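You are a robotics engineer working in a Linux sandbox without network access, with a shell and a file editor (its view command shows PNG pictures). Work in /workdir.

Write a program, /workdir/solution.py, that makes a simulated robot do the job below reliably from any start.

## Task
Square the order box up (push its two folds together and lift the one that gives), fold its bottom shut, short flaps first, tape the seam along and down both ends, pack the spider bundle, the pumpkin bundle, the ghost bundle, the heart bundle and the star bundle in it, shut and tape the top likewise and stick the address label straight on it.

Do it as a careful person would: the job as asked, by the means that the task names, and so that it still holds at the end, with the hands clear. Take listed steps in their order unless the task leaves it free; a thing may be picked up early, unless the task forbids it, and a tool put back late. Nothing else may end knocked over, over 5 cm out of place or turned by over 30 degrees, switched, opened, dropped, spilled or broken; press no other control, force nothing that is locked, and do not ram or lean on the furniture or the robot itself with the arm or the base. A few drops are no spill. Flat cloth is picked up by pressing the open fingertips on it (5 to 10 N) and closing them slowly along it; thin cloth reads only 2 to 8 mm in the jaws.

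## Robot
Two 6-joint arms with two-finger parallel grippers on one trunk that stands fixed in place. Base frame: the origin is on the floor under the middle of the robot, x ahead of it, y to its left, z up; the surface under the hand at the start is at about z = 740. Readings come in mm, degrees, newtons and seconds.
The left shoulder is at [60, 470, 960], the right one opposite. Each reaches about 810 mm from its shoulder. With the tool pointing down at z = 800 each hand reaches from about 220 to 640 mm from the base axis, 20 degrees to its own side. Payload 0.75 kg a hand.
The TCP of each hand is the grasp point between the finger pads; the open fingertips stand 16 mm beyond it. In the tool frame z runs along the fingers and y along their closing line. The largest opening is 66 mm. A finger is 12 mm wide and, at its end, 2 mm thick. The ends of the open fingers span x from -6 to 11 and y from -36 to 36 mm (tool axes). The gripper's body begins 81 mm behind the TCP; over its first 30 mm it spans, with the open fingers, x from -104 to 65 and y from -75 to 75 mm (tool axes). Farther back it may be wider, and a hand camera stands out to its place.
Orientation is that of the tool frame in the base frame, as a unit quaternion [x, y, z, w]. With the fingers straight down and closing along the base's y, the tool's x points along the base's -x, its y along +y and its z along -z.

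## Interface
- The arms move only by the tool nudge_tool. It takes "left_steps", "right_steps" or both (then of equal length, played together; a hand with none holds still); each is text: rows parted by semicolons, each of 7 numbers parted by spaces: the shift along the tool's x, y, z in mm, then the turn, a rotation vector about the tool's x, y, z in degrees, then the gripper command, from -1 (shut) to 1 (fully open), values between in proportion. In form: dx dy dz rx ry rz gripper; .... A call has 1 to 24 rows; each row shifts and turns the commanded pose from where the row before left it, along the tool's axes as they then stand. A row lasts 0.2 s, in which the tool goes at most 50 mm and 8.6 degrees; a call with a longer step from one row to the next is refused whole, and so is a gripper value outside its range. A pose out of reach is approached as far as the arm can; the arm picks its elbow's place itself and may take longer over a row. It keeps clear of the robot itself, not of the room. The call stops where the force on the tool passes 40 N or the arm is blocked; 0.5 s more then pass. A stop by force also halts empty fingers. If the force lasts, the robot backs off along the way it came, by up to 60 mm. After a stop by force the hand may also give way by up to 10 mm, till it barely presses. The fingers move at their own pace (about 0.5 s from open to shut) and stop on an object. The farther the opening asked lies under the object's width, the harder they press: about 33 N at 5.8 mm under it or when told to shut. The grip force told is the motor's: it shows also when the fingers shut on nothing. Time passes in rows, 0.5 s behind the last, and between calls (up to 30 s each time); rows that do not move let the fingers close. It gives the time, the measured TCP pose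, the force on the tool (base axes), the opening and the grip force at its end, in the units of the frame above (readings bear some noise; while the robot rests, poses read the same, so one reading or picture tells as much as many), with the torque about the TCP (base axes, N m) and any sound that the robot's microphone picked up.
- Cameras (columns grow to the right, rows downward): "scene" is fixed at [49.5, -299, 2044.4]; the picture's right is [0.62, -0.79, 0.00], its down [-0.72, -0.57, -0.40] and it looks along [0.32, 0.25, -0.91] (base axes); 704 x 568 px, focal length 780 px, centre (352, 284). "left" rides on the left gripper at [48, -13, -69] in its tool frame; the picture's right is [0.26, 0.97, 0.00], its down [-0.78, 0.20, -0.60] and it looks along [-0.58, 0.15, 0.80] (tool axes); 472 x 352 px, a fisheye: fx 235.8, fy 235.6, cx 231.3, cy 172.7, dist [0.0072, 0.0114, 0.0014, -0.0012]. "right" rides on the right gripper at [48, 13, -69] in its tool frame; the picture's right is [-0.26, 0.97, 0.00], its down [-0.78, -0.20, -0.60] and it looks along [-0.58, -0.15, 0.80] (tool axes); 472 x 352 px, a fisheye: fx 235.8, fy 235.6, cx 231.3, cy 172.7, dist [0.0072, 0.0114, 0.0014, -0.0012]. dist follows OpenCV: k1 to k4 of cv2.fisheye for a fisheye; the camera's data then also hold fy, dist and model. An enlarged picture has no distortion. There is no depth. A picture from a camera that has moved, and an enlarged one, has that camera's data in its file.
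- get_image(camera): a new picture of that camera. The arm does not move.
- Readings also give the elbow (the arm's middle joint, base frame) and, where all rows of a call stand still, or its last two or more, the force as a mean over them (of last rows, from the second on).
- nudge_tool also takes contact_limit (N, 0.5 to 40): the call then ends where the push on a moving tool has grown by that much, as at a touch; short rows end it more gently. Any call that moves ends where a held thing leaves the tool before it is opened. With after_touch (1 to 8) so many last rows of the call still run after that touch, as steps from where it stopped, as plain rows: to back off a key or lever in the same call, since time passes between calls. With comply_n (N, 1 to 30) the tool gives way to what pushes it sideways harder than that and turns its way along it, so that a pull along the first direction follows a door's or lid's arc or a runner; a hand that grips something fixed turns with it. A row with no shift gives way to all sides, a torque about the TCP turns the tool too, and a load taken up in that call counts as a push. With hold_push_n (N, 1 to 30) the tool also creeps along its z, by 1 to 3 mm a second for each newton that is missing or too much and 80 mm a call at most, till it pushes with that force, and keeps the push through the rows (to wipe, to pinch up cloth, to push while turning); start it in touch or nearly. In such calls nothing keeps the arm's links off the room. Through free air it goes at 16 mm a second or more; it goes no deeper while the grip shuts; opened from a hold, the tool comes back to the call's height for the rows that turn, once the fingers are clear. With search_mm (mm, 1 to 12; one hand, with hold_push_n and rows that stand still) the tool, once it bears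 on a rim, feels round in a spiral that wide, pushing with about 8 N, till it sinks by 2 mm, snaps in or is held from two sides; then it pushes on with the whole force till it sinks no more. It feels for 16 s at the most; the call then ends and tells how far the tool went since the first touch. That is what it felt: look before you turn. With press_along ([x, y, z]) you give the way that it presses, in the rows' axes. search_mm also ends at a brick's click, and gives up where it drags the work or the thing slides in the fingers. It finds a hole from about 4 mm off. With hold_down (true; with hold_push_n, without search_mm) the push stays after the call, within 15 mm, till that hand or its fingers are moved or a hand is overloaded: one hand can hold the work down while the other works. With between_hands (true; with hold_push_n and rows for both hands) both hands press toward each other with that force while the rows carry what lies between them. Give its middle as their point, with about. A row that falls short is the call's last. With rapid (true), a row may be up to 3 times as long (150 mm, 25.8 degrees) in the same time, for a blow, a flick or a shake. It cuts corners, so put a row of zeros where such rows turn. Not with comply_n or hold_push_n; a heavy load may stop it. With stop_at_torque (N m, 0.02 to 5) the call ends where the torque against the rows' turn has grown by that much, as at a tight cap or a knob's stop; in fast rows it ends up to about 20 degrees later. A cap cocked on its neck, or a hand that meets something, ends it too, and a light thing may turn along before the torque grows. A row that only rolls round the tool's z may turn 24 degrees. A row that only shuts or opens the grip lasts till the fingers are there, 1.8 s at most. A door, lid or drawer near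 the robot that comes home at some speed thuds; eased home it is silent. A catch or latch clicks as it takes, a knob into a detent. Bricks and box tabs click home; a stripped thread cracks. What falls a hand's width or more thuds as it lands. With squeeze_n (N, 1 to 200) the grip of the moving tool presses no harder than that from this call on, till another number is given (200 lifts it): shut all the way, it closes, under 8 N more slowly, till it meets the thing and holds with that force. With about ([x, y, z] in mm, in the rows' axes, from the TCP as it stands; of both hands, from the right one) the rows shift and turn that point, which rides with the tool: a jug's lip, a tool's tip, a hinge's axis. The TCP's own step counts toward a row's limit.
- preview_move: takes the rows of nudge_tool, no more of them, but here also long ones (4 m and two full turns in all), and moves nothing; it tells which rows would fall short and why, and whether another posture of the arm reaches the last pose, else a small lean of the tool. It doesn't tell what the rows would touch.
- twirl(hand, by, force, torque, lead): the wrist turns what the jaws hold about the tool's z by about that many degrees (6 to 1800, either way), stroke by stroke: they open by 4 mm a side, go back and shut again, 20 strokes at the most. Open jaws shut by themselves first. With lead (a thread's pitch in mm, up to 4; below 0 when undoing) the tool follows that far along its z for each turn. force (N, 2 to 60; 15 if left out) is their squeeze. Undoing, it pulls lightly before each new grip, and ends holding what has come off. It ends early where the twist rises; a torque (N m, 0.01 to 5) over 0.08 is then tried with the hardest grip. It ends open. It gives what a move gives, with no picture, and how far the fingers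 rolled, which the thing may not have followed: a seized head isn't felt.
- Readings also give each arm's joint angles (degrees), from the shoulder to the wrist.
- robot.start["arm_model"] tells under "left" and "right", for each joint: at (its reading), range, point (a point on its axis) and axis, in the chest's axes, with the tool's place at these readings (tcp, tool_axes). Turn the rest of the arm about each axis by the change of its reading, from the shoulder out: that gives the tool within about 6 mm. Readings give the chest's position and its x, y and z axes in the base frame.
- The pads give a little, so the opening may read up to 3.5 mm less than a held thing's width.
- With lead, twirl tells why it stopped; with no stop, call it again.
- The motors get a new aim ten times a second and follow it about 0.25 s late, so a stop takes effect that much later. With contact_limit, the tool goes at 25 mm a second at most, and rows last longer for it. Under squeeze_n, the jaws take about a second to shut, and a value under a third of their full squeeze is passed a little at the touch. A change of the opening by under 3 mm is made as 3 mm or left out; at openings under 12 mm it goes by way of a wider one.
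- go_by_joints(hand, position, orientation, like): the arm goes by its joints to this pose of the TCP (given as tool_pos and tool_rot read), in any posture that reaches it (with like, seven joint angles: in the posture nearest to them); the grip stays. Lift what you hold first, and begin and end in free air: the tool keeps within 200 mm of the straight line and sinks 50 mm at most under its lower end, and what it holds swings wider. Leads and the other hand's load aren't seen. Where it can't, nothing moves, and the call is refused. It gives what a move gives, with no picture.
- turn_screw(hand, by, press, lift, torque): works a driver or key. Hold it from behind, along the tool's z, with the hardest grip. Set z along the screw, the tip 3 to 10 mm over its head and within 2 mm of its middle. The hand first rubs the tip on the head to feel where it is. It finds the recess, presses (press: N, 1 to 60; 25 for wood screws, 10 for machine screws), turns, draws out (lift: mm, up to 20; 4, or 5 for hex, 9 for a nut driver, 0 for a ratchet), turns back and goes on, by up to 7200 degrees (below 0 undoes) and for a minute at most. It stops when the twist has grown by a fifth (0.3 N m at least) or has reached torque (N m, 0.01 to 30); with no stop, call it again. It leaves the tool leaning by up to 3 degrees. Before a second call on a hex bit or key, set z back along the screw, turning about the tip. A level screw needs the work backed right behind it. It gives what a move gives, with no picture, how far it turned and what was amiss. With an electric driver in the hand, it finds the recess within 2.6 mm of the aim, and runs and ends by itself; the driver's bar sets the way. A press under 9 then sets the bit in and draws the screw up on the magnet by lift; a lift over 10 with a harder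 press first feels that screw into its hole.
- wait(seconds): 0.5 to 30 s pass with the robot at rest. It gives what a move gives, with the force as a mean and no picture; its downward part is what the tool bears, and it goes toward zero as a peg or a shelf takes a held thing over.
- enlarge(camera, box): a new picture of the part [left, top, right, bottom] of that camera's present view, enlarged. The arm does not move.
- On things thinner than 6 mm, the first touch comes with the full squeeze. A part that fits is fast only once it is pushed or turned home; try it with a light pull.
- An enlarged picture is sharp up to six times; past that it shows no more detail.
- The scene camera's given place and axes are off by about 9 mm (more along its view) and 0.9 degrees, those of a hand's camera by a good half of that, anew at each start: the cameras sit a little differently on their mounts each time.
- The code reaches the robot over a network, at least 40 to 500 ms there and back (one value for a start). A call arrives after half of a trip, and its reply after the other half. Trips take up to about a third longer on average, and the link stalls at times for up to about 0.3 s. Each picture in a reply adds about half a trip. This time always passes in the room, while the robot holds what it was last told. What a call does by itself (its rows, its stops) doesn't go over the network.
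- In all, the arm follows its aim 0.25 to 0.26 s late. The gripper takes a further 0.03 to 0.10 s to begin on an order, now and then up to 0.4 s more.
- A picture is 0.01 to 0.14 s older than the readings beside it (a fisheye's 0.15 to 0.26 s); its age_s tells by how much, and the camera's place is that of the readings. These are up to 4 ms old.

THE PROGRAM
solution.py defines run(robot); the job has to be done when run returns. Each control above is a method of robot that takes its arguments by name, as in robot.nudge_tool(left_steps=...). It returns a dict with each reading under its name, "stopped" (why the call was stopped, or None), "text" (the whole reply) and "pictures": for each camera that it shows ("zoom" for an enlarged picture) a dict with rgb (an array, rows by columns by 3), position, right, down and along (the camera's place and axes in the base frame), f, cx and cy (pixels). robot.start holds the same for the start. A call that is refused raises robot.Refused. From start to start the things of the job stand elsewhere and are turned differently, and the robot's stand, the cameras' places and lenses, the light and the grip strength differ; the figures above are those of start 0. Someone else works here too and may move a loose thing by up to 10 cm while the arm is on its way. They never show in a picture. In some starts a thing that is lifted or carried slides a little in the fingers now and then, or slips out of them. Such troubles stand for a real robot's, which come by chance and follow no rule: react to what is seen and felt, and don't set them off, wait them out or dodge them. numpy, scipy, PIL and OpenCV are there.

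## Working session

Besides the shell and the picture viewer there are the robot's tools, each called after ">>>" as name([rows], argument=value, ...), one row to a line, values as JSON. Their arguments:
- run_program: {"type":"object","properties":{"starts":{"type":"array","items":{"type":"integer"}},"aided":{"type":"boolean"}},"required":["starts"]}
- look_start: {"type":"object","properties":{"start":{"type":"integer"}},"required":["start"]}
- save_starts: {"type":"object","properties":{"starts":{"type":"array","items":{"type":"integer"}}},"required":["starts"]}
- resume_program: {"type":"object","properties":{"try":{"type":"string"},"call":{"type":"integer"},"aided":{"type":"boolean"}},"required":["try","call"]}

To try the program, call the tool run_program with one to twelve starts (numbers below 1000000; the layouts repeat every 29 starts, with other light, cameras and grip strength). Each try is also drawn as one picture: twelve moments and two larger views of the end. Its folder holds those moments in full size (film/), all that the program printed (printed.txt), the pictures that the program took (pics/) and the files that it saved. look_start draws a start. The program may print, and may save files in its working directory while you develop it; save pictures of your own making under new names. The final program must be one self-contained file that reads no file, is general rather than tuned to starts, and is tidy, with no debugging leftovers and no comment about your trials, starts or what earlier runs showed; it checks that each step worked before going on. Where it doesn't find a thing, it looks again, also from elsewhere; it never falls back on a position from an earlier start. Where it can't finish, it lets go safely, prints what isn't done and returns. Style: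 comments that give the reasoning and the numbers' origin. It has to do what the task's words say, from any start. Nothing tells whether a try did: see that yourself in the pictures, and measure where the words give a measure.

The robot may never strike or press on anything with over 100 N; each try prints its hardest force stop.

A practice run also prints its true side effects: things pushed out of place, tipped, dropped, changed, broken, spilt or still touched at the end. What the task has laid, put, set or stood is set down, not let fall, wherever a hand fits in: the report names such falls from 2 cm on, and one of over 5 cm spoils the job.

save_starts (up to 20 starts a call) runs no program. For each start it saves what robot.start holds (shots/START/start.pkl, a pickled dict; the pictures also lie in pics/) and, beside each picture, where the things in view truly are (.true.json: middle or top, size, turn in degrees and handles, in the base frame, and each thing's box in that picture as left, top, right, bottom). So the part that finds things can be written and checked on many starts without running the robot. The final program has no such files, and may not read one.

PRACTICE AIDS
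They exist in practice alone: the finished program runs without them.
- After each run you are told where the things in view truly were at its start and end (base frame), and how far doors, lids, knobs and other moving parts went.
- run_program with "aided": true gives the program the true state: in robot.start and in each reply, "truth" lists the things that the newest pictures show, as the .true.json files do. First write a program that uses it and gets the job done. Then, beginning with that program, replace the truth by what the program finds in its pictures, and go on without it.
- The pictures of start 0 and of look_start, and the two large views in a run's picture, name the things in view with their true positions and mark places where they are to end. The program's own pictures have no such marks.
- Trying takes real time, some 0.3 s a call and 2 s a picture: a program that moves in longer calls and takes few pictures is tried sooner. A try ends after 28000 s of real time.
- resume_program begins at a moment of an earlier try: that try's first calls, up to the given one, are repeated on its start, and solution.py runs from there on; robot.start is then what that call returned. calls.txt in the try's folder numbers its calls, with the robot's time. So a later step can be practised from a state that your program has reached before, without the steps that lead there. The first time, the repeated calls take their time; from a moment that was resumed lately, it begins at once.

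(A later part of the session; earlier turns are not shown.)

```bash
cd /workdir && sed -n 1,420p src/8_job.py
```

```text
# ---------------------------------------------------------------- the job

def carried(pose, old, new):
    """Where a pose gets to when what it belongs to slides from one place to another."""
    R = spin(2, new[2] - old[2])
    return pose.but(p=R @ (pose.p - level(old)) + level(new), R=R @ pose.R)


def with_flaps(*angles):
    return [{'flaps': np.array(four, float)} for four in angles]


SEAM = [(u, 1.5 * CARD) for u in range(-100, 101, 20)]
END_WALL = HALF_LONG + CARD


class Job(Planning):
    def __init__(self, robot):
        super().__init__(robot)
        self.stand = self.packing = self.spot = None        # where the flaps are folded, the box packed, bundles handed over
        self.grasp = HANGING                                # the gun's pose in the tool's axes
        self.drift = self.sunk = ZERO                       # corrections to the roller's aim

    def steps(self):
        return [('find the things', self.survey),
                ('square the box up', self.square_up),
                ('stand it bottom up', lambda: self.again(self.stand_up, [{'lying': True}, {'lying': False}])),
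                ('fold the bottom shut', self.fold_flaps),
                ('tape the bottom', self.tape_seam),
                ('turn the box over', self.turn_over),
                *[(f'pack the {bundle.name} bundle', functools.partial(self.pack, bundle)) for bundle in BUNDLES],
                ('fold the top shut', self.fold_flaps),
                ('tape the top', self.tape_seam),
                ('stick the label on', self.stick_label)]

    # ------------------------------------------------------------ when something goes wrong

    def back_off(self):
        """Stop pushing, let go of the box, and draw the hands back and up. What they carry stays in them."""
        for hand in ('right', 'left'):
            arm = self.arm[hand]
            empty = arm.load is None
            pose = arm.pose.but(gap=min(arm.width + 20, OPEN) if empty and arm.width > 1.5 else 0)
            back = pose.moved(5 * Z - 20 * empty * pose.R[:, 2])
            above = back.moved(max(self.top.c[2] + 110 - (back.p + back.R @ arm.contact)[2], 0) * Z)
            for goal in (pose, back, above):
                with contextlib.suppress(Trouble):
                    self.go(mm=12, rest=3, touching=True, **{hand: goal})

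    def again(self, step, shapes=({},), times=3):
        """Try a step until it works. After a failure the box is sought anew, in the shapes that it may now have."""
        for _ in range(times - 1):
            try:
                return step()
            except Trouble as trouble:
                say(f'{trouble}; trying again', [f.name for f in traceback.extract_tb(trouble.__traceback__)][1:4])
                self.back_off()
                self.find_box(shapes)
        return step()

    def lay_down(self, hand, path, above=75, gap=OPEN):
        """Lower what the hand carries along a path, and let go of it."""
        arm, path = self.arm[hand], [pose.but(gap=0) for pose in path]
        self.to(**{hand: path[0].moved(above * Z)})
        self.settle(hand, mm=3)
        self.go(mm=12, touching=True, **{hand: path[0].moved(15 * Z)})
        self.go(mm=5, touching=True, **{hand: path})
        self.grip(**{hand: gap})
        arm.carry(None)
        self.go(mm=15, **{hand: arm.aim.moved(max(above, 90) * Z)})

    def give_up(self):
        """Put back what the hands carry, and take them out of the way."""
        self.back_off()
        for hand, arm in self.arm.items():
            with contextlib.suppress(Trouble):
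                if arm.load is not None:
                    self.lay_down(hand, arm.way_back, 130)
                self.park(hand)

    # ------------------------------------------------------------ squaring

    def square_up(self):
        self.stand = self.choose_stand(TABLE + 163.5)
        # The seam between the layers is some 8 mm over the table; other heights make up for the error of the feel.
        seams = itertools.cycle((7.3, 5.8, 8.8, 7.3, 4.8))

        def attempt():
            self.arm['right'].carry(None)
            if self.box.shear < 14:
                self.box.shear = FLAT
            if self.box.shear < 50:
                self.make_room()
            if self.box.shear < 76:
                self.arm['right'].carry(None, contact=OUTER_TIP)
                if self.box.shear < 14:
                    self.open_folds(next(seams))
                else:
                    self.catch_fold()
                self.bend_walls()

        self.again(attempt, [{'shear': shear} for shear in (FLAT, 25, 45, 65, 85)], times=8)
        self.arm['right'].carry(None)

    def make_room(self):
        """Slide the flat box under the fingertips. It may slip under them, so it can take several goes."""
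        for _ in range(4):
            way = self.way_to_room(self.stand)
            if way is None:
                return
            spots, shear = {hand: self.dragging(hand, way) for hand in HANDS}, self.box.shear

            def tips(place, shear, up, push=0):
                return {hand: on_flat_box(place, hand, *spot, shear).moved(up * Z).but(push=-push * Z) for hand, spot in spots.items()}

            self.to(**tips(way[0], shear, 85))
            self.see(*CAMERAS, moved=(6, 2), shear=shear / 8)
            if norm(self.place - way[0]) < 15:
                # Walls that have sprung up are pressed down along their arc, and let up the same way.
                arc = np.linspace(shear, 0, 4)
                self.go(mm=15, touching=True, **both([tips(way[0], angle, 15) for angle in arc]))
                self.go(mm=8, touching=True, **both([tips(place, 0, 0, 6) for place in way]))
                self.go(mm=15, **both([*(tips(way[-1], angle, 5) for angle in arc[::-1]), tips(way[-1], shear, 85)]))
                self.place = way[-1]
                self.see(*CAMERAS, moved=(40, 20), shear=shear / 4)

    def set_stop(self, *hands):
        """Feel for the table beside the folds with these hands, and give its height for each. The left tip is then
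        set down at its fold as a stop: there it cannot ride up over the card."""
        flat = self.flat
        self.go(**{hand: [at_fold(flat, hand, 15, up) for up in (80, 16)] for hand in hands})
        self.feel_down(**{hand: at_fold(flat, hand, 15, 7) for hand in hands})
        table = {hand: self.arm[hand].point[2] - TABLE for hand in hands}
        # A tip that is pressed on the table sticks there, so it is lifted for the way.
        self.go(mm=5, touching=True, **{hand: at_fold(flat, hand, 15, table[hand] + (3 if hand == 'left' else 12)) for hand in hands})
        stop = at_fold(flat, 'left', 0, table['left'])
        self.go(mm=3, touching=True, left=[stop.moved(2 * Z), stop.but(push=-5 * Z)])
        return table

    def open_folds(self, seam):
        """Push the folds together and lift the right one, by a tip that high over the table."""
        self.approach(lambda: {hand: at_fold(self.flat, hand, 15, 100) for hand in HANDS})
        left, right, flat, table = self.arm['left'], self.arm['right'], self.flat, self.set_stop(*HANDS)

        def tips(out, push, lift=0):
            """The table's friction bears some of the push for the left tip."""
            return {'left': at_fold(flat, 'left', max(out, 0), table['left']).but(push=0.75 * push * flat.u - 5 * Z),
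                    'right': at_fold(flat, 'right', out, table['right'] + seam + lift, push)}

        self.go(mm=4, right=tips(9, 0)['right'])
        self.settle('right')
        self.go(mm=3, touching=True, **tips(-3, 0))
        # The creases buckle under some 25 N. The readings are led to 32 N, since the robot stops at 40.
        push, spans = 10, []
        for lift in (0, 0, 0, 25):
            self.go(mm=3, touching=True, **tips(0, push, lift))
            spans.append(norm(right.point - left.point))
            push += min(0.6 * (32 - max(norm(right.force), norm(left.force))), 32 - push, 2 if lift else 10)
        peek()
        self.go(mm=5, touching=True, **tips(-6, 0.7 * push, 60))
        peek()
        # A box that opens is 8 mm shorter from fold to fold by now; one that tilts as a plate is not.
        shorter = spans[2] - norm(right.point - left.point)
        log('span', np.array(spans), shorter, table)
        self.box.shear = 28
        if shorter < 3 or not self.look('scene', moved=(25, 8), shear=8) or self.box.shear < 15:
            self.box.shear = FLAT
            self.go(mm=6, touching=True, **both([tips(0, 6, 4), tips(15, 0, 4)]))
            raise Trouble('the fold did not give')

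    def catch_fold(self):
        """Get the tip into the notch of walls that stand open already. They are soft, so the inner tip presses them
        down to a known height. At a lean of 3.5 degrees the outer one is then level with the notch."""
        self.approach(lambda: {'left': at_fold(self.flat, 'left', 15, 100),
                               'right': at_rising_fold(self.flat, self.box.shear, 3.5).moved(25 * self.flat.u + 70 * Z)}, shear=6)
        self.set_stop('left')
        flat, shear = self.flat, min(self.box.shear - 7, 50)
        self.go(mm=6, touching=True, right=[at_rising_fold(flat, angle, 3.5).moved(out * flat.u)
                                            for angle, out in ((self.box.shear + 5, 18), (shear, 14), (shear, 0))])
        self.go(deg=4, touching=True, right=[at_rising_fold(flat, shear, lean, -4 * flat.u) for lean in (3.5, 14)])
        self.box.shear = shear
        peek()

    def bend_walls(self):
        """Swing the walls up against the left tip, and on past square to where they meet, at 135 degrees.
        From there they spring back to about 84. Aimed at the stop, the push does not tip the box."""
        right, flat, stop = self.arm['right'], self.flat, self.arm['left'].pose
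        arc = [at_rising_fold(flat, shear, np.interp(shear, (30, 76), (18, 9))) for shear in np.linspace(self.box.shear, 76, 7)]
        self.go(mm=7, touching=True, left=[stop.but(push=5 * flat.u - 3 * Z)] * len(arc),
                right=[pose.but(push=5 * unit(stop.p - pose.p - pose.R @ OUTER_TIP)) for pose in arc])
        peek()
        # The stop has to make way for the left wall. From then on a push downward keeps the box from sliding.
        pinning = -15 * Z - 4 * flat.u
        self.go(mm=7, deg=4, touching=True, right=at_rising_fold(flat, 79, 7, pinning))
        peek()
        if abs(right.pose.p[2] - right.aim.p[2]) > 12:
            raise Trouble('the finger has slipped off the fold')
        home = unit(level(SHOULDER['left'] - stop.p))
        self.go(mm=12, touching=True, left=[stop.moved(up * Z - out * flat.u + back * home) for out, up, back in ((12, 10, 0), (45, 65, 5), (55, 130, 70))],
                right=[at_rising_fold(flat, shear, 6, pinning) for shear in (82, 88, 96)])
        self.box.shear = 96
        if self.look('left', 'scene', moved=(30, 6), shear=8) and self.box.shear < 85:
            raise Trouble('the box slides instead of bending')
        flat = self.flat
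        self.park('left')
        self.go(mm=7, touching=True, right=[at_rising_fold(flat, shear, 5, -down * Z - on * flat.u)
                                            for shear, down, on in ((105, 13, 2), (115, 10, 1), (125, 8, 0), (135, 8, 0))])
        peek()
        self.go(mm=8, touching=True, right=[at_rising_fold(flat, shear, 5) for shear in range(128, 87, -8)])
        # The outer tip may have wedged itself into the notch, so the inner one holds the box down while it is drawn out.
        inner, tilted = right.aim.p - right.aim.R @ OUTER_TIP, at_rising_fold(flat, 88, -14)
        self.go(deg=4, touching=True, right=tilted.but(p=inner + tilted.R @ OUTER_TIP, push=-3 * Z))
        peek()
        self.go(right=[right.aim.but(push=ZERO).moved(out * flat.u + up * Z) for out, up in ((0, 25), (50, 90))])
        self.box.shear = 84
        self.see('scene', 'right', moved=(40, 10), shear=8)
        if self.box.shear < 70:
            raise Trouble('the box does not stay square')

    def stand_up(self):
        """Take the tube by its upper near flap and stand it on its far flaps, at the place where it is to be shut."""
        if not self.box.lying:
            return
        slant, _ = self.flap_slant(self.place, self.stand)

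        def lying():
            return self.flat._replace(c=self.box.middle(self.place))

        def held(depth):
            return on_upper_flap(lying(), 0, depth, DIP, slant).moved(HALF_WIDE * cos(self.box.shear) * self.flat.u)

        self.approach(lambda: {'right': held(-35).moved(30 * Z).but(gap=54)})
        self.go(right=held(-15))
        self.go(mm=10, right=held(30))
        self.grip(right=0)
        if not 1 < self.arm['right'].width < 7:
            raise Trouble('the fingers have missed the flap')
        middle = np.r_[lying().c[:2], self.place[2]]
        path = [standing_up(middle, self.stand, slant, t).moved(HALF_WIDE * cos(self.box.shear) * heading(yaw))
                for t, yaw in np.linspace((0, middle[2]), (1, self.stand[2]), 10)]
        self.go(mm=12, deg=4, touching=True, right=path)
        self.go(mm=5, touching=True, right=path[-1].moved(-40 * Z))
        peek()
        self.box.lying, self.place = False, self.stand
        self.grip(right=54)
        self.go(mm=12, right=path[-1].moved(20 * Z - 8 * self.flat.e))
        self.see('scene', 'right', moved=(40, 15), shear=8, flaps=5)

    # ------------------------------------------------------------ folding

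    def fold_flaps(self):
        """Fold whichever flaps of the upper end still stand, the short ones first."""
        def attempt():
            if self.box.flaps[[1, 3]].max() < 10:
                if self.box.far_flaps:
                    self.carry_open_box(self.choose_stand(self.top.c[2]))
                else:
                    self.lock_square()
            if self.box.flaps[[1, 3]].min() < 55:
                self.fold_short_flaps()
            if self.box.flaps[[0, 2]].min() < 30:
                self.fold_long_flaps()

        self.again(attempt, with_flaps((0, 0, 0, 0), (0, 17, 0, -17), (0, 30, 0, 30), (0, 80, 0, 80), (18, 85, 18, 85), (45, 88, 45, 88)), 5)

    def lock_square(self):
        """A short flap that leans in by 16 degrees keeps the tube square, but only a square tube lets it in.
        So both are gripped, which squares it, and the right one is bent in while the left hand makes way."""
        self.approach(lambda: {hand: pose.but(gap=50) for hand, pose in astride_short_flaps(self.top, 12, 115).items()}, shear=3)
        top = self.top
        self.go(**astride_short_flaps(top, 8, 88))
        self.go(mm=12, **astride_short_flaps(top, 4, 50))
        self.pinch_short_flaps()
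        peek()
        if norm(self.place - self.stand) > 25:
            top = Site.of(self.stand, top.c[2])
            self.go(mm=8, deg=3, touching=True, **astride_short_flaps(top, 4, 54))
            self.place = self.stand
        self.go(deg=4, touching=True, **both([astride_short_flaps(top, angle, 50) for angle in (10, 20, 30, 42)]))
        peek()
        self.grip(left=OPEN, right=OPEN)
        self.go(**astride_short_flaps(top, 25, 115))
        self.box.shear, self.box.flaps = 89, np.array([0, 17, 0, -17.0])
        self.see(*CAMERAS, moved=(20, 8), shear=3, flaps=(3, 8, 3, 8))

    def pinch_short_flaps(self):
        self.grip(left=0, right=0)
        if not all(1 < arm.width < 7 for arm in self.arm.values()):
            raise Trouble('the fingers have missed a short flap')

    def fold_short_flaps(self):
        """Card springs back by some 50 degrees, so the flaps are pushed on into the box, to 130, and left there a
        while to creep. Both go at once: one alone would slide the box."""
        def tips(angles, off=0):
            return {hand: on_short_flap(self.top, hand, angle, off) for hand, angle in zip(HANDS, np.broadcast_to(angles, 2))}

        begin = np.minimum(self.box.flaps[[3, 1]], 17)
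        self.approach(lambda: {hand: pose.moved(45 * Z) for hand, pose in tips(begin, 18).items()})
        self.go(**tips(begin, 12))
        self.go(mm=6, touching=True, **both([tips(angles) for angles in (*np.linspace(begin, (40, 40), 5), *range(50, 101, 10))]))
        peek()
        # The flaps may meet the bundles before the end, which does no harm.
        with contextlib.suppress(Stopped):
            self.go(mm=6, touching=True, **both([tips(angle) for angle in (110, 120, 130)]))
        peek()
        self.call('wait', seconds=20)
        self.go(mm=8, touching=True, **both([tips(angle, 1) for angle in range(120, 59, -10)]))
        self.go(**{hand: pose.moved(40 * Z) for hand, pose in tips(50, 25).items()})
        self.box.flaps = np.array([0, 80, 0, 80.0])
        self.see(*CAMERAS, moved=(20, 8), flaps=(3, 6, 3, 6))

    def fold_long_flaps(self):
        """The long flaps jam on short ones that stand up at all. So the right hand holds these down until the far
        flap lies over them, and then fetches the near one. One hand always presses the box on the table."""
        self.approach(lambda: {'left': over_long_flap(self.top, 'left', 0, 50), 'right': between_short_flaps(self.top, 85, 33)})
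        top = self.top

        def start(hand, most):
            self.go(**{hand: over_long_flap(top, hand, 0, 10)})
            self.go(mm=5, touching=True, **{hand: [over_long_flap(top, hand, angle, force=10) for angle in (3, 10, 20, 30, most)]})
            peek()
            if self.lag(hand) > 16:
                raise Trouble('a long flap jams')

        self.go(right=between_short_flaps(top, 60, 33))
        self.settle('right')
        self.go(mm=10, touching=True, right=between_short_flaps(top, 1, 33))
        self.grip(right=60)
        self.go(mm=5, touching=True, right=between_short_flaps(top, -15, 60))
        peek()
        start('left', 42)
        self.grip(right=33)
        self.go(mm=15, right=between_short_flaps(top, 100, 33).moved(-13 * top.e))
        self.box.flaps = np.array([0, 88, 42, 88], float)
        self.to(right=over_long_flap(top, 'right', 0, 35))
        start('right', 45)
        # Bent that far, a flap stays at about 18 degrees, and a fingertip on its face can take it on from there.
        for hand, flap in (('right', 0), ('left', 2)):
            self.go(mm=9, touching=True, **{hand: [over_long_flap(top, hand, 30), over_long_flap(top, hand, 18, 28)]})
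            self.box.flaps[flap] = 18
            self.to(**{hand: on_long_flap(top, hand, 15, 30).moved(25 * Z)})
            self.go(mm=12, **{hand: on_long_flap(top, hand, 15, 10)})
            self.go(mm=6, touching=True, **{hand: [on_long_flap(top, hand, angle, force=np.interp(angle, (15, 45, 81, 92), (0, 7, 7, 11)))
                                                   for angle in range(15, 93, 11)]})
            self.box.flaps[flap] = 90
            peek()
        if self.lag(*HANDS) > 16:
            raise Trouble('the long flaps do not shut')
        self.call('wait', seconds=15)
        self.go(mm=8, touching=True, **both([{hand: on_long_flap(top, hand, angle, off) for hand in HANDS}
                                             for angle, off in ((88, 0), (75, 0), (60, 0), (45, 3), (45, 45))]))
        self.box.flaps = np.array([45, 88, 45, 88.0])
        self.see(*CAMERAS, moved=(20, 8), flaps=(10, 2, 10, 2))
        if self.box.flaps[[0, 2]].min() < 25:
            raise Trouble('a long flap has sprung back')

    # ------------------------------------------------------------ taping

    def tape_seam(self):
        """Where the tape has not taken, another strip goes over it."""
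        shapes = with_flaps((45, 88, 45, 88), (90, 90, 90, 90))
        for _ in range(3):
            self.again(lambda: self.slide_box(self.choose_taping()), shapes)
            self.again(self.take_gun, shapes)
            try:
                self.hold_flaps()
                self.tape_right_end()
                self.tape_along()
                self.tape_left_end()
            except Trouble as trouble:
                say(f'{trouble}; taping again', [f.name for f in traceback.extract_tb(trouble.__traceback__)][1:4])
                self.back_off()
            self.again(self.put_gun_back, shapes)
            if self.again(self.tape_shows, shapes):
                return
            say('no tape; trying again')
            self.find_box(shapes)
        raise Trouble('the tape does not take all along')

    def take_gun(self):
        """The hand's own camera has the last word on where the handle is."""
        arm = self.arm['right']
        if arm.load is not None and arm.width > 15:
            return
        # A gun that has slipped out goes back to where it was first taken.
        arm.carry(None, arm.way_back)
        for _ in range(4):
            self.to(right=over_gun(self.gun, self.gun_twist(self.gun)))
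            view = self.view('right')
            seen = refine([view], HANDLE.plus(HUB), red_like, self.gun)
            log('gun', seen, true_thing('red tape gun'))
            if seen is not None:
                break
            self.seek_gun([view])
        else:
            raise Trouble('the tape gun does not look as it should')
        shot(view, at_place(HANDLE.plus(HUB), seen))
        self.gun, twist = seen, self.gun_twist(seen)
        self.to(right=at_handle(seen, 110, twist))
        self.go(right=at_handle(seen, 55, twist))
        self.settle('right')
        self.go(mm=12, right=at_handle(seen, 0, twist))
        self.settle('right', mm=2)
        self.grip(right=0)
        # The handle is 22 mm thick.
        if not 17 < arm.width < 26:
            raise Trouble('the fingers have missed the handle')
        arm.carry(gun_balls(HANGING), arm.way_back or [laying_gun(seen, hang, twist) for hang in np.linspace(HANG, 0, 7)])
        self.go(mm=8, rest=3, touching=True, right=at_handle(seen, 110, twist))
        self.go(mm=20, right=at_handle(seen, 250, twist))
        self.hold_gun(HANGING)

    def hold_gun(self, grasp):
        arm, self.grasp = self.arm['right'], grasp
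        arm.carry(gun_balls(grasp), arm.way_back, grasp.p + grasp.R @ ROLLER)

    def put_gun_back(self):
        self.take_gun()
        self.lay_down('right', self.arm['right'].way_back, 130, 54)
        peek()
```

```bash
cd /workdir && sed -n 420,830p src/8_job.py
```

```text
        peek()
        log('gun', self.gun, true_thing('red tape gun'))

    def see_gun(self, mm, deg):
        """Measure how the gun sits in the fingers. The left camera looks along the seam, the scene camera across it."""
        arm, grasp = self.arm['right'], self.grasp
        tool, load, arm.load = arm.pose, arm.load, None
        views = [self.view('left', masked=()), self.view('scene', tool.p + tool.R @ arm.contact)]
        arm.load = load

        def changed(x):
            R = turn(x[3:]) @ grasp.R
            return Pose(grasp.p + x[:3] + (grasp.R - R) @ ROLLER / 4, R)

        def solids_at(x):
            return TAPE.placed(*changed(x)[:2]).placed(tool.p, tool.R)

        fit = fit_outline(views, solids_at, lambda x: [view.eye for view in views], tape_like, np.zeros(6),
                          np.diag([mm, mm / 2, mm, deg, deg, deg]) ** 2)
        shot_all(views, solids_at(fit.x))
        log('gunfit', fit.good, fit.points, '%.2f' % fit.share, fit.x)
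        if fit.share > 0.3:
            self.hold_gun(changed(fit.x))
        log('roller', self.roller(), true_roller(self))

    def twist_gun(self, deg, swing=0):
        """The handle has 6 to 10 degrees of play to either side in the fingers, which a push on the roller takes up.
        Laid far back, the gun also swings away from the hand by a few degrees."""
        R = self.grasp.R @ spin(2, deg + math.degrees(math.asin(self.grasp.R[1, 0]))) @ spin(1, -swing)
        self.hold_gun(Pose(self.grasp.p + (self.grasp.R - R) @ (32 * X), R))

    def roller(self):
        """Where the roller's axis is by the readings: (u, e, z) from the middle of the shut flaps' surface."""
        arm, top = self.arm['right'], self.top
        return (arm.pose.p + arm.pose.R @ arm.contact - top.at(0, 0, 1.5 * CARD)) @ np.column_stack([top.u, top.e, Z])

    def roll(self, u, z, lean=8, push=(0, 0)):
        """Bring the roller's axis there. The tape's pull and the joints' friction put it off by up to 15 mm, which
        the readings show, so the aim is corrected. Where the roller presses, the aim follows it instead: the push is
        right only if it is reckoned from where the card is met."""
        pressed = np.array([push[0], 0, push[1]]) != 0
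        self.sunk = self.sunk * pressed
        for _ in range(3):
            top = self.top._replace(c=self.top.at(*(self.drift + self.sunk)))
            self.go(mm=6, deg=3, touching=True, right=with_roller(top, self.grasp, u, z, lean, push))
            miss = self.roller() - [u, 0, z] - self.sunk
            self.drift = np.clip(self.drift - 0.7 * miss * ~pressed, -20, 20)
            self.sunk = np.clip(self.sunk + 0.7 * miss * pressed, -12, 12)
            if norm(miss * [1, 1.7, 1]) < 5:
                break
        log('roll', (u, z, lean, push), self.roller(), self.drift, self.sunk, true_roller(self))

    def hold_flaps(self):
        """The left hand shuts both long flaps, and keeps the box from sliding under the gun."""
        self.approach(lambda: {'left': across_seam(self.top, 110)}, flaps=(5, 1, 5, 1))
        top = self.top
        self.go(mm=8, touching=True, left=[across_seam(top, 60), across_seam(top, 0, 5), across_seam(top, 0, 17)])
        self.box.flaps = np.full(4, 90.0)
        self.see('left', 'scene', moved=(10, 4), flaps=1)

    def tape_right_end(self):
        """Up the right end wall, over the edge in the air (pressed, the roller jams there), and the first 60 mm of the seam."""
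        wall, self.drift, self.sunk = END_WALL + ROLLER_RADIUS, ZERO, ZERO
        self.to(right=with_roller(self.top, self.grasp, 110, 70))
        for z, mm, deg in ((35, 9, 4), (28, 4, 2)):
            self.go(right=with_roller(self.top, self.grasp, 100, z))
            self.see_gun(mm, deg)
        self.go(right=[with_roller(self.top, self.grasp, *point) for point in ((150, 30), (145, -45, -6))])
        self.roll(wall + 10, -50, -6)
        self.twist_gun(6)
        for z in (-52, -28, -4):
            self.roll(wall, z, 0, (-4, 0))
        self.twist_gun(10)
        self.roll(wall + 2, 28)
        self.roll(90, 28)
        self.see_gun(4, 3)
        for u in (88, 52):
            self.roll(u, ROLLER_RADIUS, push=(0, -4.5))

    def tape_along(self):
        """That much tape holds the flaps shut, so the left hand can make way."""
        top = self.top
        self.go(mm=10, touching=True, left=[across_seam(top, 0), across_seam(top, 45)])
        self.go(left=beside_seam(top, 40))
        self.go(mm=8, touching=True, left=[beside_seam(top, 0), beside_seam(top, 0, 17)])
        self.look('scene', moved=(6, 2), flaps=1)
        for u, lean in ((10, 8), (-30, 15), (-70, 25), (-102, 35)):
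            self.roll(u, ROLLER_RADIUS, lean, (0, -4.5))

    def tape_left_end(self):
        """Down the left end wall with the gun laid back, which keeps its blade off. Raised again, it cuts the tape."""
        wall, top = END_WALL + ROLLER_RADIUS, self.top
        self.roll(-108, 26, 50)
        self.twist_gun(0)
        self.roll(-wall - 10, 18, 62)
        self.roll(-wall - 8, 2, 66)
        self.twist_gun(-6, 4)
        self.roll(-wall, -10, 61, (4.5, 0))
        self.see_gun(3, 3)
        for z in (-12, -32, -52):
            self.roll(-wall, z, 61, (4.5, 0))
        for lean in (48, 38, 28):
            self.roll(-wall, -52, lean, (3, 0))
        self.roll(-wall - 30, -50, 30)
        self.roll(-wall - 100, -10, 20)
        self.roll(-wall - 70, 70)
        self.go(mm=10, left=[beside_seam(top, 0), beside_seam(top, 60)])

    def tape_shows(self):
        """Whether tape runs along the seam and 35 mm or more down both ends. One spot may be lost in a glint."""
        self.to(**{hand: facing_end(self.top, hand) for hand in HANDS})
        views = self.box_views(*CAMERAS)
        if not fit_box(self.rig, self.box, views, moved=(10, 4), flaps=3).good:
            raise Trouble('the box does not look as it should')
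        ends = [self.tape_at([view], [(-SIDE[hand] * END_WALL, z) for z in (-10, -18, -26, -34)]) for hand, view in zip(HANDS, views)]
        log([self.tape_at([view], [(-SIDE[hand] * END_WALL, z) for z in (-42, -50, -58, -66)]) for hand, view in zip(HANDS, views)] and '')
        return all((part < 0.15).sum() <= 1 for part in (self.tape_at(views, SEAM), *ends))

    # ------------------------------------------------------------ moving the box

    def take_corners(self, z, slope, force):
        self.approach(lambda: at_corners(Site.of(self.place, z + 60), slope, out=50), flaps=2)
        site = Site.of(self.place, z)
        self.go(**at_corners(site, slope, out=20))
        self.settle(*HANDS, mm=3)
        self.go(mm=4, touching=True, rest=2, **both([at_corners(site, slope), at_corners(site, slope, force=force)]))

    def leave_corners(self, site, slope, rolled, up):
        self.go(mm=5, touching=True, **at_corners(site, slope, rolled, out=5))
        self.go(mm=12, **both([at_corners(site.moved(rise * Z), slope, rolled, out=35) for rise in (5, up)]))

    def slide_box(self, new):
        """Shift the box between both hands, when its flaps are folded and give no hold."""
        if apart(new, self.place) < 10:
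            return
        z = self.top.c[2] - 35
        self.take_corners(z, 50, 6)
        self.go(mm=6, deg=2, touching=True, **both([at_corners(Site.of(place, z), force=6) for place in np.linspace(self.place, new, 4)]))
        self.place = new
        self.leave_corners(Site.of(new, z), 50, 0, 90)
        self.see(*CAMERAS, moved=(15, 6), flaps=4)
        if norm(self.place - new) > 25:
            raise Trouble('the box has not come along')

    def turn_over(self):
        """Hold the box between both hands and roll it over in the air, where its flaps swing clear of all.
        Its outline is the same either way up; the tape tells which it is."""
        self.packing, self.spot = self.choose_packing()
        taped, upright = {'flaps': np.full(4, 90.0), 'far_flaps': 0}, {'flaps': np.zeros(4), 'far_flaps': 90}

        def bottom_up():
            vars(self.box).update(taped)
            lead = self.tape_at(self.box_views(*CAMERAS), SEAM)
            if (lead > 0.4).sum() < (lead < 0.4).sum():
                vars(self.box).update(upright)
            return not self.box.far_flaps

        def attempt():
            if self.box.far_flaps and not bottom_up():
                return
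            new = self.choose_landing(self.packing)
            site, slope, _ = turning_over(self.place, new)[0]
            self.take_corners(site.c[2], slope, 10)
            path = turning_over(self.place, new)
            self.go(mm=12, deg=4, touching=True, **both([at_corners(*step, force=13) for step in path]))
            peek()
            vars(self.box).update(upright)
            self.place = new
            self.leave_corners(*path[-1], 130)
            self.see(*CAMERAS, moved=(20, 8), flaps=4)
            if bottom_up():
                raise Trouble('the box has not turned over')

        self.again(attempt, [upright])

    def carry_open_box(self, new):
        """Lift it a little by its short flaps and set it down at the new place."""
        if apart(new, self.place) < 8:
            return
        self.approach(lambda: {hand: pose.but(gap=56) for hand, pose in by_short_flaps(self.top, 75, False).items()})
        old, poses = self.place, by_short_flaps(self.top)
        self.go(mm=12, **by_short_flaps(self.top, 42, False))
        self.go(mm=10, touching=True, **by_short_flaps(self.top, 0, False))
        self.go(mm=4, touching=True, **{hand: pose.but(gap=0) for hand, pose in poses.items()})
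        self.pinch_short_flaps()
        path = [(place, 14) for place in np.linspace(old, new, 6)] + [(new, -1)]
        self.go(mm=10, deg=4, touching=True,
                **{hand: [carried(pose, old, place).moved(up * Z) for place, up in path] for hand, pose in poses.items()})
        peek()
        self.place = new
        self.grip(left=56, right=56)
        self.go(mm=12, touching=True, **both([by_short_flaps(self.top, up, False) for up in (5, 75)]))
        self.see(*CAMERAS, moved=(15, 6), flaps=6)

    # ------------------------------------------------------------ packing

    def pack(self, bundle):
        def attempt():
            for hand, arm in self.arm.items():
                # After a failure, a bundle that is still held goes back to where it was taken, for a fresh grip.
                if arm.load is not None and arm.width > 15:
                    self.lay_down(hand, arm.way_back)
                arm.carry(None)
            for _ in range(3):
                if apart(self.place, self.packing) > 8:
                    self.packing, self.spot = self.choose_packing(stay=True)
                    self.carry_open_box(self.packing)
            if bundle not in self.bundles:
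                self.locate_bundles()
            if bundle in self.unpacked:
                place, z = self.bundles.pop(bundle)
                if norm(place[:2] - self.spot[:2]) > 25 or abs(wrap(place[2] + bundle.closing - self.spot[2], 180)) > 20:
                    place = self.hand_over(bundle, place, z)
                self.stow(bundle, place)
                self.unpacked.remove(bundle)

        self.again(attempt, times=5)

    def locate_bundles(self):
        """Find those that are not packed yet. One that has slipped may lie anywhere on its way, or in the box already."""
        self.park(*HANDS)
        box, board, middle = self.box.panels(self.place), at_place(BOARD, self.board), (self.board + self.spot) / 2
        views = [self.view('scene', level(place) + (TABLE + 30) * Z) for place in (self.board, self.spot)]

        def find(views):
            found, least = find_bundles(views, self.unpacked, middle, BOARD_TOP + BUNDLE_HEIGHT, box)
            for bundle, place in found.items():
                # Whether it lies on the board or on the table tells the height of its top.
                z = (BOARD_TOP if board.distance(level(place) + (TABLE + 5) * Z) < 10 else TABLE) + BUNDLE_HEIGHT
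                found[bundle] = refine_bundle(views, bundle, place, z), z
                log('locate', bundle.name, found[bundle], true_thing(bundle.name + ' bundle'))
            return found, least * all(place is not None for place, _ in found.values())

        try:
            self.bundles = self.seek('next bundle', find, 0.43, 'left', level(middle) + TABLE * Z, views)
        except Trouble:
            if not self.in_box(self.unpacked[0]):
                raise
            del self.unpacked[0]

    def in_box(self, bundle):
        """Whether the right camera sees that bundle on the floor of the box."""
        floor = level(self.place) + (TABLE + 2 * CARD + BUNDLE_HEIGHT) * Z
        view = self.look_from('right', floor, 290, steep=78)
        found, score = find_bundles([view], [bundle], floor, floor[2])
        log('in box', found, score)
        return score > 0.4 and norm(found[bundle][:2] - floor[:2]) < HALF_LONG

    def take_bundle(self, hand, bundle, place, grip):
        """grip gives the hand's pose for a place of the bundle. The hand's own camera has the last word."""
        arm, pose = self.arm[hand], grip(place)
        self.to(**{hand: pose.moved(-75 * pose.R[:, 2])})
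        self.settle(hand, mm=3)
        view = self.view(hand)
        place = refine_bundle([view], bundle, place, pose.p[2] + GRIP_DEPTH)
        log('seen', bundle.name, place, true_thing(bundle.name + ' bundle'))
        if place is None:
            raise Trouble(f'the {bundle.name} bundle is not where it was')
        shot_bundle(view, bundle, place, pose.p[2] + GRIP_DEPTH)
        pose = grip(place)
        self.go(mm=15, **{hand: pose.moved(-30 * pose.R[:, 2])})
        self.settle(hand)
        self.go(mm=8, touching=True, **{hand: pose})
        if self.lag(hand) > 7:
            raise Trouble(f'a finger has landed on the {bundle.name} bundle')
        self.grip(**{hand: 0})
        if arm.width < 30:
            raise Trouble(f'the fingers have missed the {bundle.name} bundle')
        arm.carry(np.array([[0, 0, 3, 42.0]]), [pose])
        self.go(mm=15, **{hand: arm.aim.moved(70 * Z)})
        log('held', arm.width, true_thing(bundle.name + ' bundle'))
        if arm.width < 30:
            raise Trouble(f'the {bundle.name} bundle has slipped out')

    def hand_over(self, bundle, place, z):
        """The left hand brings a bundle to the spot, leaning as far as its reach asks for. Gives its place there."""
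        things = Solids.of([PLATE]).plus(self.box.panels(self.place))

        def taking(place, flip, lean, tilt):
            return at_bundle(Site.of(place + [0, 0, bundle.closing + flip], z), lean, tilt)

        def leaving(flip, lean):
            return at_bundle(Site.of(self.spot + [0, 0, flip], TABLE + BUNDLE_HEIGHT - 1), lean)

        def worth(flip, lean, tilt, spot_flip):
            """A tilt takes up some of the opening, which has only 11 mm to spare."""
            pose = taking(place, flip, lean, tilt)
            ease = self.ease([('left', pose), ('left', pose.moved(70 * Z)), ('left', leaving(spot_flip, lean))], things)
            return min(ease, 9) - abs(tilt) / 5 - abs(lean - PACKING_LEAN) / 20

        ways = itertools.product((0, 180), (0, 12, 23, 35), range(-20, 21, 5), (0, 180))
        flip, lean, tilt, spot_flip = max(ways, key=lambda way: worth(*way))
        log('how', flip, lean, tilt, spot_flip, worth(flip, lean, tilt, spot_flip))
        self.take_bundle('left', bundle, place, lambda place: taking(place, flip, lean, tilt))
        self.lay_down('left', [leaving(spot_flip, lean)])
        self.to(left=Pose(np.array([340, 280, 950.0]), frame(-Z, x=Y)))
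        return self.spot + [0, 0, spot_flip - flip - bundle.closing]

    def stow(self, bundle, place):
        """The right hand takes it from the spot and sets it on the floor of the box."""
        arm, flip = self.arm['right'], 180 * (cos(place[2] + bundle.closing - self.spot[2]) < 0)

        def grip(place):
            """A long bundle is taken off its middle, to keep it from the wall."""
            site = Site.of(place + [0, 0, bundle.closing + flip], TABLE + BUNDLE_HEIGHT)
            return at_bundle(site, PACKING_LEAN).moved(-max(0, bundle.length / 2 - 33) * site.e)

        self.take_bundle('right', bundle, place, grip)
        self.approach(lambda: {'right': in_slot(self.place, bundle.slot).moved(190 * Z)})
        slot = in_slot(self.place, bundle.slot)
        for up in (160, 70):
            self.go(mm=15, right=slot.moved(up * Z))
            self.settle('right')
        self.go(mm=12, touching=True, right=slot.moved(15 * Z))
        self.go(mm=5, touching=True, right=slot)
        if arm.width < 30 or self.lag('right') > 14:
            raise Trouble(f'the {bundle.name} bundle does not go in')
        self.grip(right=OPEN)
        arm.carry(None)
        self.go(mm=15, right=slot.moved(190 * Z).but(gap=OPEN))
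        peek()
        log('stowed', true_in_box(self, bundle.name + ' bundle'))

    # ------------------------------------------------------------ the label

    def stick_label(self):
        self.again(lambda: self.slide_box(self.choose_labelling()))
        self.again(self.lay_label)
        self.again(self.rub_label)

    def take_label(self):
        """Pinch the end that overhangs the feeder, and peel the label off upward."""
        for _ in range(4):
            view = self.look_from('right', level(self.label) + LABEL_HEIGHT * Z, 210, steep=60)
            seen = refine_label(view, self.label, LABEL_HEIGHT)
            log('label', seen, true_thing('address label'))
            if seen is not None:
                break
            self.seek_label([view])
        else:
            raise Trouble('the label does not look as it should')
        self.label, label = seen, Site.of(seen, LABEL_HEIGHT)
        self.to(right=pinching(label, -70, 60, gap=30))
        self.go(mm=15, right=pinching(label, -65, 0, gap=30))
        self.settle('right')
        self.go(mm=8, right=pinching(label, -36, 4, gap=30))
        self.grip(right=0)
        self.go(mm=6, touching=True, right=[pinching(label, u, up) for u, up in ((-32, 25), (-25, 55), (-25, 110))])
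        peek()
        log('label', true_thing('address label'))
        self.arm['right'].carry(np.array([[0, 0, 40, 45.0]]), [pinching(label, -36, 8)])
        self.to(right=pinching(label_site(self.top), -10, 110))
        if refine_label(self.view('scene', label.c), seen, LABEL_HEIGHT) is not None:
            self.arm['right'].carry(None)
            raise Trouble('the label has stayed on its feeder')

    def lay_label(self):
        """Its free end meets the box first. The left hand holds that down while the right one lets go."""
        if self.arm['right'].load is None:
            self.take_label()
        self.approach(lambda: {'right': pinching(label_site(self.top), -10, 110), 'left': on_label(label_site(self.top), 110, 0, 60)})
        label = label_site(self.top)
        self.go(mm=10, right=pinching(label, -14, 68))
        peek('left')
        log('label', true_thing('address label'))
        self.go(mm=6, touching=True, right=[pinching(label, u, up) for u, up in ((-24, 42), (-32, 22), (-36, 8))])
        self.go(left=on_label(label, 15, 0, 15))
        self.go(mm=5, touching=True, left=[on_label(label, 15, 0), on_label(label, 15, 0, 0, 6)])
        self.go(rest=3, touching=True, right=pinching(label, -36, 9, gap=12))
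        self.arm['right'].carry(None)
        with contextlib.suppress(Trouble):
            self.go(mm=6, touching=True, right=[pinching(label, u, up, gap=12) for u, up in ((-60, 9), (-75, 25))])
            self.go(mm=8, touching=True, left=on_label(label, 15, 0, 20))

    def rub_label(self):
        """Rub it on from the middle outward, and see that it lies straight."""
        label = label_site(self.top)
        self.park('right')
        self.to(left=on_label(label, 0, 0, 20))
        for e, u in itertools.product((0, -20, 20), (-44, 44)):
            self.go(mm=10, touching=True,
                    left=[on_label(label, 0, e, 6), on_label(label, 0, e, 0, 5), on_label(label, u, e, 0, 5), on_label(label, u, e, 8)])
        self.go(left=on_label(label, 60, 0, 70))
        self.park('left')
        views = self.box_views('scene')
        fit_box(self.rig, self.box, views, moved=(10, 4))
        label = label_site(self.top)
        seen = refine_label(views[0], np.r_[label.c[:2], yaw_of(label.u)], label.c[2])
        say('label', seen, self.place, true_thing('address label'), true_box())
        if seen is None or abs(wrap(seen[2] - self.place[2], 180)) > 6:
            raise Trouble('the label does not lie straight on the box')


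def run(robot):
    job = Job(robot)
    steps = job.steps()
    for k, (_, step) in enumerate(steps):
        try:
            step()
        except Trouble as trouble:
            print(f'Stopped, because {trouble}. Not done: {", ".join(name for name, _ in steps[k:])}.')
            job.give_up()
            return
    print('The box is packed, taped and labelled.')
```

```bash
cd /workdir && cat src/4_things.py src/6_look.py
```

```text
# ---------------------------------------------------------------- the things on the table

def block(low, high):
    low, high = np.array(low, float), np.array(high, float)
    return (low + high) / 2, np.eye(3), (high - low) / 2


def standing(x, y, size, turns=(0,)):
    """Cuboids on the table, about (x, y) in a thing's own axes. Several turned ones make a drum."""
    return [(np.array([x, y, TABLE + size[2] / 2]), spin(2, deg), np.array(size) / 2) for deg in turns]


# Sizes as measured in the pictures, each in the thing's own level axes.
FLAT_BOX = Solids.of(standing(HALF_WIDE, 0, (370, 240, 12)))
BOARD = Solids.of(standing(0, 0, (190, 280, 13)))
BUNDLE_ZONE = Solids.of(standing(0, 0, (160, 256, 44)))
# The gun lies on its side, x from the handle to the roller. It is placed by the middle of its handle.
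HANDLE = Solids.of([block((-60, -11, TABLE + 14), (60, 11, TABLE + 44))])
HUB = Solids.of(standing(129, 25.5, (72, 30, 57), (0, 45, 90, 135)))
GUN = HANDLE.plus(Solids.of(standing(129, 25.5, (100, 42, 58), (0, 45, 90, 135)) + standing(205, -20, (85, 55, 58))
                            + standing(65, 15, (50, 50, 58))))
GUN_MIDDLE = 29.0       # the height of the handle's middle and of the tape's
# From the handle's middle: the roller, the orange parts (roll, roller and the tape between them), and balls round all.
ROLLER, ROLLER_RADIUS = np.array([235.0, -33.5, 0.0]), 12.0
TAPE = Solids.of([([129.5, 26.5, 0], spin(2, deg), (53, 10.5, 24)) for deg in np.arange(0, 180, 22.5)]
                 + [(ROLLER, spin(2, deg), (11.5, 5, 24)) for deg in (0, 45, 90, 135)] + [([202.7, 2.7, 0], spin(2, -61.7), (47, 0.5, 24))])
GUN_BALLS = np.array([[-45, 0, 0, 20], [0, 0, 0, 20], [45, 0, 0, 24], [129, 25.5, 0, 61], [190, -10, 0, 45], [225, -25, 0, 38]], float)
# The label lies on its feeder, x along it from the end that overhangs.
LABEL_HEIGHT = TABLE + 75
LABEL = Solids.of([block((-50, -31, LABEL_HEIGHT - 0.4), (50, 31, LABEL_HEIGHT + 0.4))])
FEEDER = Solids.of(standing(33, 0, (118, 120, 75)))

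BOARD_TOP, BUNDLE_HEIGHT = TABLE + 13, 31.0


class Bundle(NamedTuple):
    name: str
    closing: float      # the way in which it is narrow enough for the fingers: 0 along its paper band, 90 across
    length: float       # at right angles to that
    slot: tuple         # its place in the box: column along the long walls, and far (1) or near (-1) row
    half: tuple         # the right half of its top's outline, as x, y, x, y ...
    only_right: tuple = ()

    @property
    def outline(self):
        half = np.reshape(self.half, (-1, 2))
        return np.vstack([np.reshape(self.half[:-4] + self.only_right + self.half[-4:], (-1, 2)), half[::-1] * [-1, 1]])


BUNDLES = (
    Bundle('spider', 90, 80, (0, 1), (12, -27, 18, -19, 41, -19, 41, -2, 30, 2, 20, 1, 19, 3, 26, 9, 38, 7, 38, 10, 30, 15,
                                          18, 9, 13, 14, 18, 20, 28, 22, 26, 26, 16, 25, 9, 15)),
    Bundle('pumpkin', 0, 62, (1, 1), (14, -30, 15, -25, 28, -18, 28, -2, 23, 9, 16, 16, 5, 18, 2, 30), (21, 20, 21, 26, 16, 23, 7, 23)),
    Bundle('ghost', 0, 65, (-1, 1), (0, -25, 10, -32, 19, -25, 27, -30, 28, -3, 25, -1, 20, 19, 13, 28, 4, 32)),
    Bundle('heart', 90, 61, (1, -1), (0, -27, 4, -20, 23, -20, 23, -3, 29, 4, 30, 14, 24, 23, 16, 26, 9, 25, 0, 17)),
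    Bundle('star', 90, 58, (-1, -1), (0, -20, 18, -27, 17, -19, 21, -18, 21, -2, 29, 7, 10, 12, 0, 27)))

PLATE = block((-300, -900, 0), (172, 900, 838))         # the robot's own
FAR_SIDE = block((650, -200, 0), (1500, 1200, 1010))    # where the instruction cards stand
# On long ways the arms also keep above all that lies on the table, which is under 80 mm high.
ROOM = Solids.of([PLATE, FAR_SIDE, block((172, -1200, 0), (1500, 1200, TABLE + 80))])
# Where the hands' cameras first look for the board, the box, and the gun and the label.
LEFT_PART, MIDDLE_PART, RIGHT_PART = np.array([[440, 190, 770], [450, -100, 750], [470, -420, 780]], float)


def find_flat_box(views):
    plan = Plan(views, [450, -150, TABLE + 8], (640, 900), 3)
    return plan.best_match(card_like(plan.rgb), FLAT_BOX.footprints(), range(-177, 1, 3))


def find_board(views, box):
    """Other boards look much the same, but only this one is crowded with bright things narrower than 60 mm."""
    plan = Plan(views[:1], [450, 170, BOARD_TOP + BUNDLE_HEIGHT], (420, 700), 3)
    ground = cv2.morphologyEx(np.nan_to_num(plan.rgb[..., 0], nan=255), cv2.MORPH_OPEN, np.ones((20, 20)))
    bright = ramp(np.nan_to_num(plan.rgb[..., 0]) / (ground + 8), 1.3, 1.8)
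    crowded = cv2.minMaxLoc(cv2.GaussianBlur(bright, (0, 0), 25, borderType=cv2.BORDER_CONSTANT))[3]
    plan = Plan(views, [*plan.point(*crowded)[:2], BOARD_TOP], (480, 480), 3)
    image = np.where(box.distance(plan.points) < 12, 0, board_like(plan.rgb))
    return plan.best_match(image, BOARD.footprints(), range(-180, 0, 3), within=55)


def find_gun(views):
    plan = Plan(views, [430, -450, TABLE + 48], (560, 640), 3)
    return plan.best_match(red_like(plan.rgb), HANDLE.plus(HUB).footprints(), range(-90, 90, 3))


def find_label(views):
    plan = Plan(views, [600, -330, LABEL_HEIGHT], (400, 560), 2)
    return plan.best_match(paper_like(plan.rgb), LABEL.footprints(), range(-90, 90, 3))


def brightest(plan, channel):
    """Where a colour channel is the brightest within 20 mm, which holds in sun and shadow alike."""
    value = np.nan_to_num(plan.rgb[..., channel])
    near = np.ones((int(40 / plan.mm),) * 2, np.uint8)
    return ramp(value / (cv2.dilate(cv2.GaussianBlur(value, (0, 0), 2 / plan.mm), near) + 5), 0.45, 0.9)


def refine_label(view, near, z):
    """Its place from a rough one; None if it is not there. In blue it stands out from card and tape, too."""
    plan = Plan([view], [*near[:2], z], (190, 190), 0.7)
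    place, score = plan.best_match(brightest(plan, 2), LABEL.footprints(), near[2] + np.arange(-15, 15.1, 0.75), rim=4, depth=3)
    log('label', place, '%.2f' % score)
    return place if score > 0.2 else None


def find_bundles(views, bundles, middle, z, box=None):
    """Rough places of these bundles, if their tops, bright in red, are at height z, and the least of their scores.
    They are much alike, so the surest match goes first, and its spot is then closed to the others. So is the box."""
    plan = Plan(views, [*middle[:2], z], (520, 680), 1.3)
    image, found, matches, least = brightest(plan, 0), {}, {}, 1
    if box is not None:
        behind = np.isfinite(box.depth(views[0].eye.p, plan.points[::4, ::4] - views[0].eye.p))
        image[cv2.resize(np.uint8(behind), image.shape[::-1]) > 0] = 0.5
    while len(found) < len(bundles):
        for bundle in set(bundles) - set(found) - set(matches):
            matches[bundle] = plan.best_match(image, [bundle.outline], range(0, 360, 5), rim=4, depth=4)
        best = max(matches, key=lambda bundle: matches[bundle][1])
        found[best], least = matches[best][0], min(least, matches[best][1])
        log('find', best.name, matches[best])
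        image[norm(plan.points[..., :2] - found[best][:2]) < 30] = 0.5
        matches = {bundle: match for bundle, match in matches.items() if norm(match[0][:2] - found[best][:2]) > 45}
    return found, least


def refine_bundle(views, bundle, near, z):
    """Its place from a rough one; None if it is not there."""
    plan = Plan(views, [*near[:2], z], (140, 140), 0.7)
    place, score = plan.best_match(brightest(plan, 0), [bundle.outline], near[2] + np.arange(-20, 21, 2), rim=4, depth=4)
    log('refine', bundle.name, place, '%.2f' % score)
    return place if score > 0.25 and norm(place[:2] - near[:2]) < 25 else None


def find_table_edge(views):
    """The x at which the table begins: the gap before it is darker all along."""
    plan = Plan(views, [240, 0, TABLE], (240, 1000), 3)
    shade = np.log(plan.rgb.mean(-1) + 8)
    steps = np.nan_to_num(np.clip(shade[:, 3:] - shade[:, :-3], -0.3, 0.3)).sum(0)
    return plan.point(np.flatnonzero(steps > 0.6 * steps.max())[-1] + 0.5, 0)[0]


# ---------------------------------------------------------------- keeping track of the things

CAMERAS = (*HANDS, 'scene')


class Looking(Motion):
    """Knows where the things are, and takes the hands round them. Places are (x, y, yaw)."""

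    def __init__(self, robot):
        super().__init__(robot, Rig())
        self.box = Box()
        self.table_edge = self.board = self.gun = self.label = None
        self.unpacked = list(BUNDLES)
        self.bundles = {}           # where they were seen: the place, and the height of the top

    @property
    def place(self):
        return self.rig.x[Rig.PART['box']]

    @place.setter
    def place(self, place):
        self.rig.x[Rig.PART['box']] = place

    @property
    def flat(self):
        return Site.of(self.place, TABLE)

    @property
    def top(self):
        return Site.of(self.place, self.box.middle(self.place)[2] + SHORT_HINGE)

    def things(self):
        return ROOM.plus(self.box.panels(self.place))

    def neighbours(self):
        near, board = Solids.of([PLATE, FAR_SIDE]), BOARD.plus(BUNDLE_ZONE) if self.unpacked else BOARD
        for solids, place in ((board, self.board), (GUN, self.gun), (FEEDER.plus(LABEL), self.label)):
            near = near.plus(at_place(solids, place))
        return near

    def to(self, **poses):
        """Travel there, one hand after the other. If one still stands at the other's goal, it goes first."""
        def in_the_way(hand):
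            return self.clearance(hand, self.arm[hand].posture(poses[hand]), Solids.of([PLATE])) < 10

        for hand in sorted(poses, key=in_the_way):
            self.travel(hand, poses[hand], self.things())

    def park(self, *hands):
        """Out to the sides, where the arms hide least from the scene camera."""
        for hand in hands:
            gap = OPEN if self.arm[hand].load is None else 0
            self.to(**{hand: Pose(np.array([270, 660 * SIDE[hand], 1000]), frame(-Z, y=Y), gap)})

    def look_from(self, hand, target, distance, **wishes):
        self.to(**{hand: self.vantage(hand, target, distance, self.things(), **wishes)})
        return self.view(hand)

    def box_views(self, *cameras):
        return [self.view(camera, self.box.middle(self.place)) for camera in cameras]

    def look(self, *cameras, **doubts):
        """Fit the box in pictures from these cameras; tells whether it was found."""
        return fit_box(self.rig, self.box, self.box_views(*cameras), **doubts).good

    def see(self, *cameras, **doubts):
        if not self.look(*cameras, **doubts):
            raise Trouble('the box does not look as it should')

    def approach(self, poses, **doubts):
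        """Bring hands near the box and look at it from there. If it has been moved meanwhile, go after it."""
        for _ in range(3):
            planned, goals = self.place, poses()
            self.to(**goals)
            self.see(*goals, 'scene', moved=(6, 2), **doubts)
            if norm(self.place - planned) < 20:
                return
        raise Trouble('the box does not stay where it is')

    def find_box(self, shapes):
        """Look anew from all sides, and take whichever of these shapes of the box fits best."""
        self.park(*HANDS)
        views = [self.view('scene')]
        for hand in (hand for hand in HANDS if self.arm[hand].load is None):
            views.append(self.look_from(hand, self.box.middle(self.place), 380))
        for moved in ((60, 15), (220, 45)):
            found = []
            for shape in shapes:
                rig, box = copy.deepcopy((self.rig, self.box))
                vars(box).update(shape)
                for view in views:
                    view.eye = rig.eye(view)
                fit = fit_box(rig, box, views, moved=moved, shear=8, flaps=8)
                if fit.good:
                    found.append((fit.share - fit.surprise / 500, rig.x, rig.covariance, box))
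            if found:
                _, self.rig.x, self.rig.covariance, self.box = max(found, key=lambda item: item[0])
                say('found', self.place, vars(self.box))
                return
        raise Trouble('the box is not to be found')

    def seek(self, name, find, least, hand, target, views=None):
        """What find makes of the views, once its score is at least that. Till then, add views from round the target."""
        if views is None:
            self.park(*HANDS)
            views = [self.view('scene')]
        shifts = [ZERO, 120 * Y, -120 * Y, 90 * X]
        while True:
            found, score = find(views)
            log('seek', name, found, '%.2f' % score)
            if score >= least:
                return found
            if not shifts:
                raise Trouble(f'the {name} is not to be found')
            with contextlib.suppress(OutOfReach):
                views = [*views, self.look_from(hand, target + shifts.pop(0), 400, steep=65)]

    def seek_gun(self, views=None):
        self.gun = self.seek('tape gun', find_gun, 0.4, 'right', RIGHT_PART, views)

    def seek_label(self, views=None):
        self.label = self.seek('label', find_label, 0.5, 'right', RIGHT_PART, views)

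    def survey(self):
        """Find the things. The flat box, seen from very different postures, measures the arms' errors on the way."""
        self.place = *MIDDLE_PART[:2], -90
        self.place = self.seek('flat box', find_flat_box, 0.45, 'right', MIDDLE_PART)
        overview, sides = self.view('scene'), {}
        self.look('scene', shear=0.1, flaps=0.3, tilt=0.2)
        for hand, part in zip(HANDS, (LEFT_PART, RIGHT_PART)):
            views = [self.look_from(hand, self.box.middle(self.place), distance, wish=wish) for wish, distance in (
                ((50, 60, 90), 420), ((-40, 40, -80), 330), ((0, 90, 0), 380), ((-60, 80, 40), 330))]
            sides[hand] = self.look_from(hand, part, 400, steep=65)
            self.rig.see_fingers([*views, sides[hand]])
            for view in views:
                view.eye = self.rig.eye(view)
                fit_box(self.rig, self.box, [view], shear=0.1, flaps=0.3, tilt=0.2)
            if hand == 'left':
                self.park(hand)
        for view in (overview, *sides.values()):
            view.eye = self.rig.eye(view)
        self.table_edge = find_table_edge([overview])
        self.board = self.seek('picking board', lambda views: find_board(views, self.box.panels(self.place)), 0.25,
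                               'left', LEFT_PART, [overview, sides['left']])
        self.seek_gun([overview, sides['right']])
        self.seek_label([overview, sides['right']])

    def tape_at(self, views, spots):
        """For spots (u, z) on the tape's line round the box: by how much they are more orange than the card 45 mm to
        the side, in the view that shows it best. Tape gives 0.4 or more; a spot that no view shows gives NaN."""
        points = np.array([[self.top.at(u, e, z) for u, z in spots] for e in (-12, 12, -45, 45)])
        hues = [log_ratio(view.sample(view.pixels(points)), 0, 2) for view in views]
        lead = np.fmax.reduce([np.fmax(*hue[:2]) - np.fmax(*hue[2:]) for hue in hues])
        log('tape', (10 * lead).round())
        return lead
```

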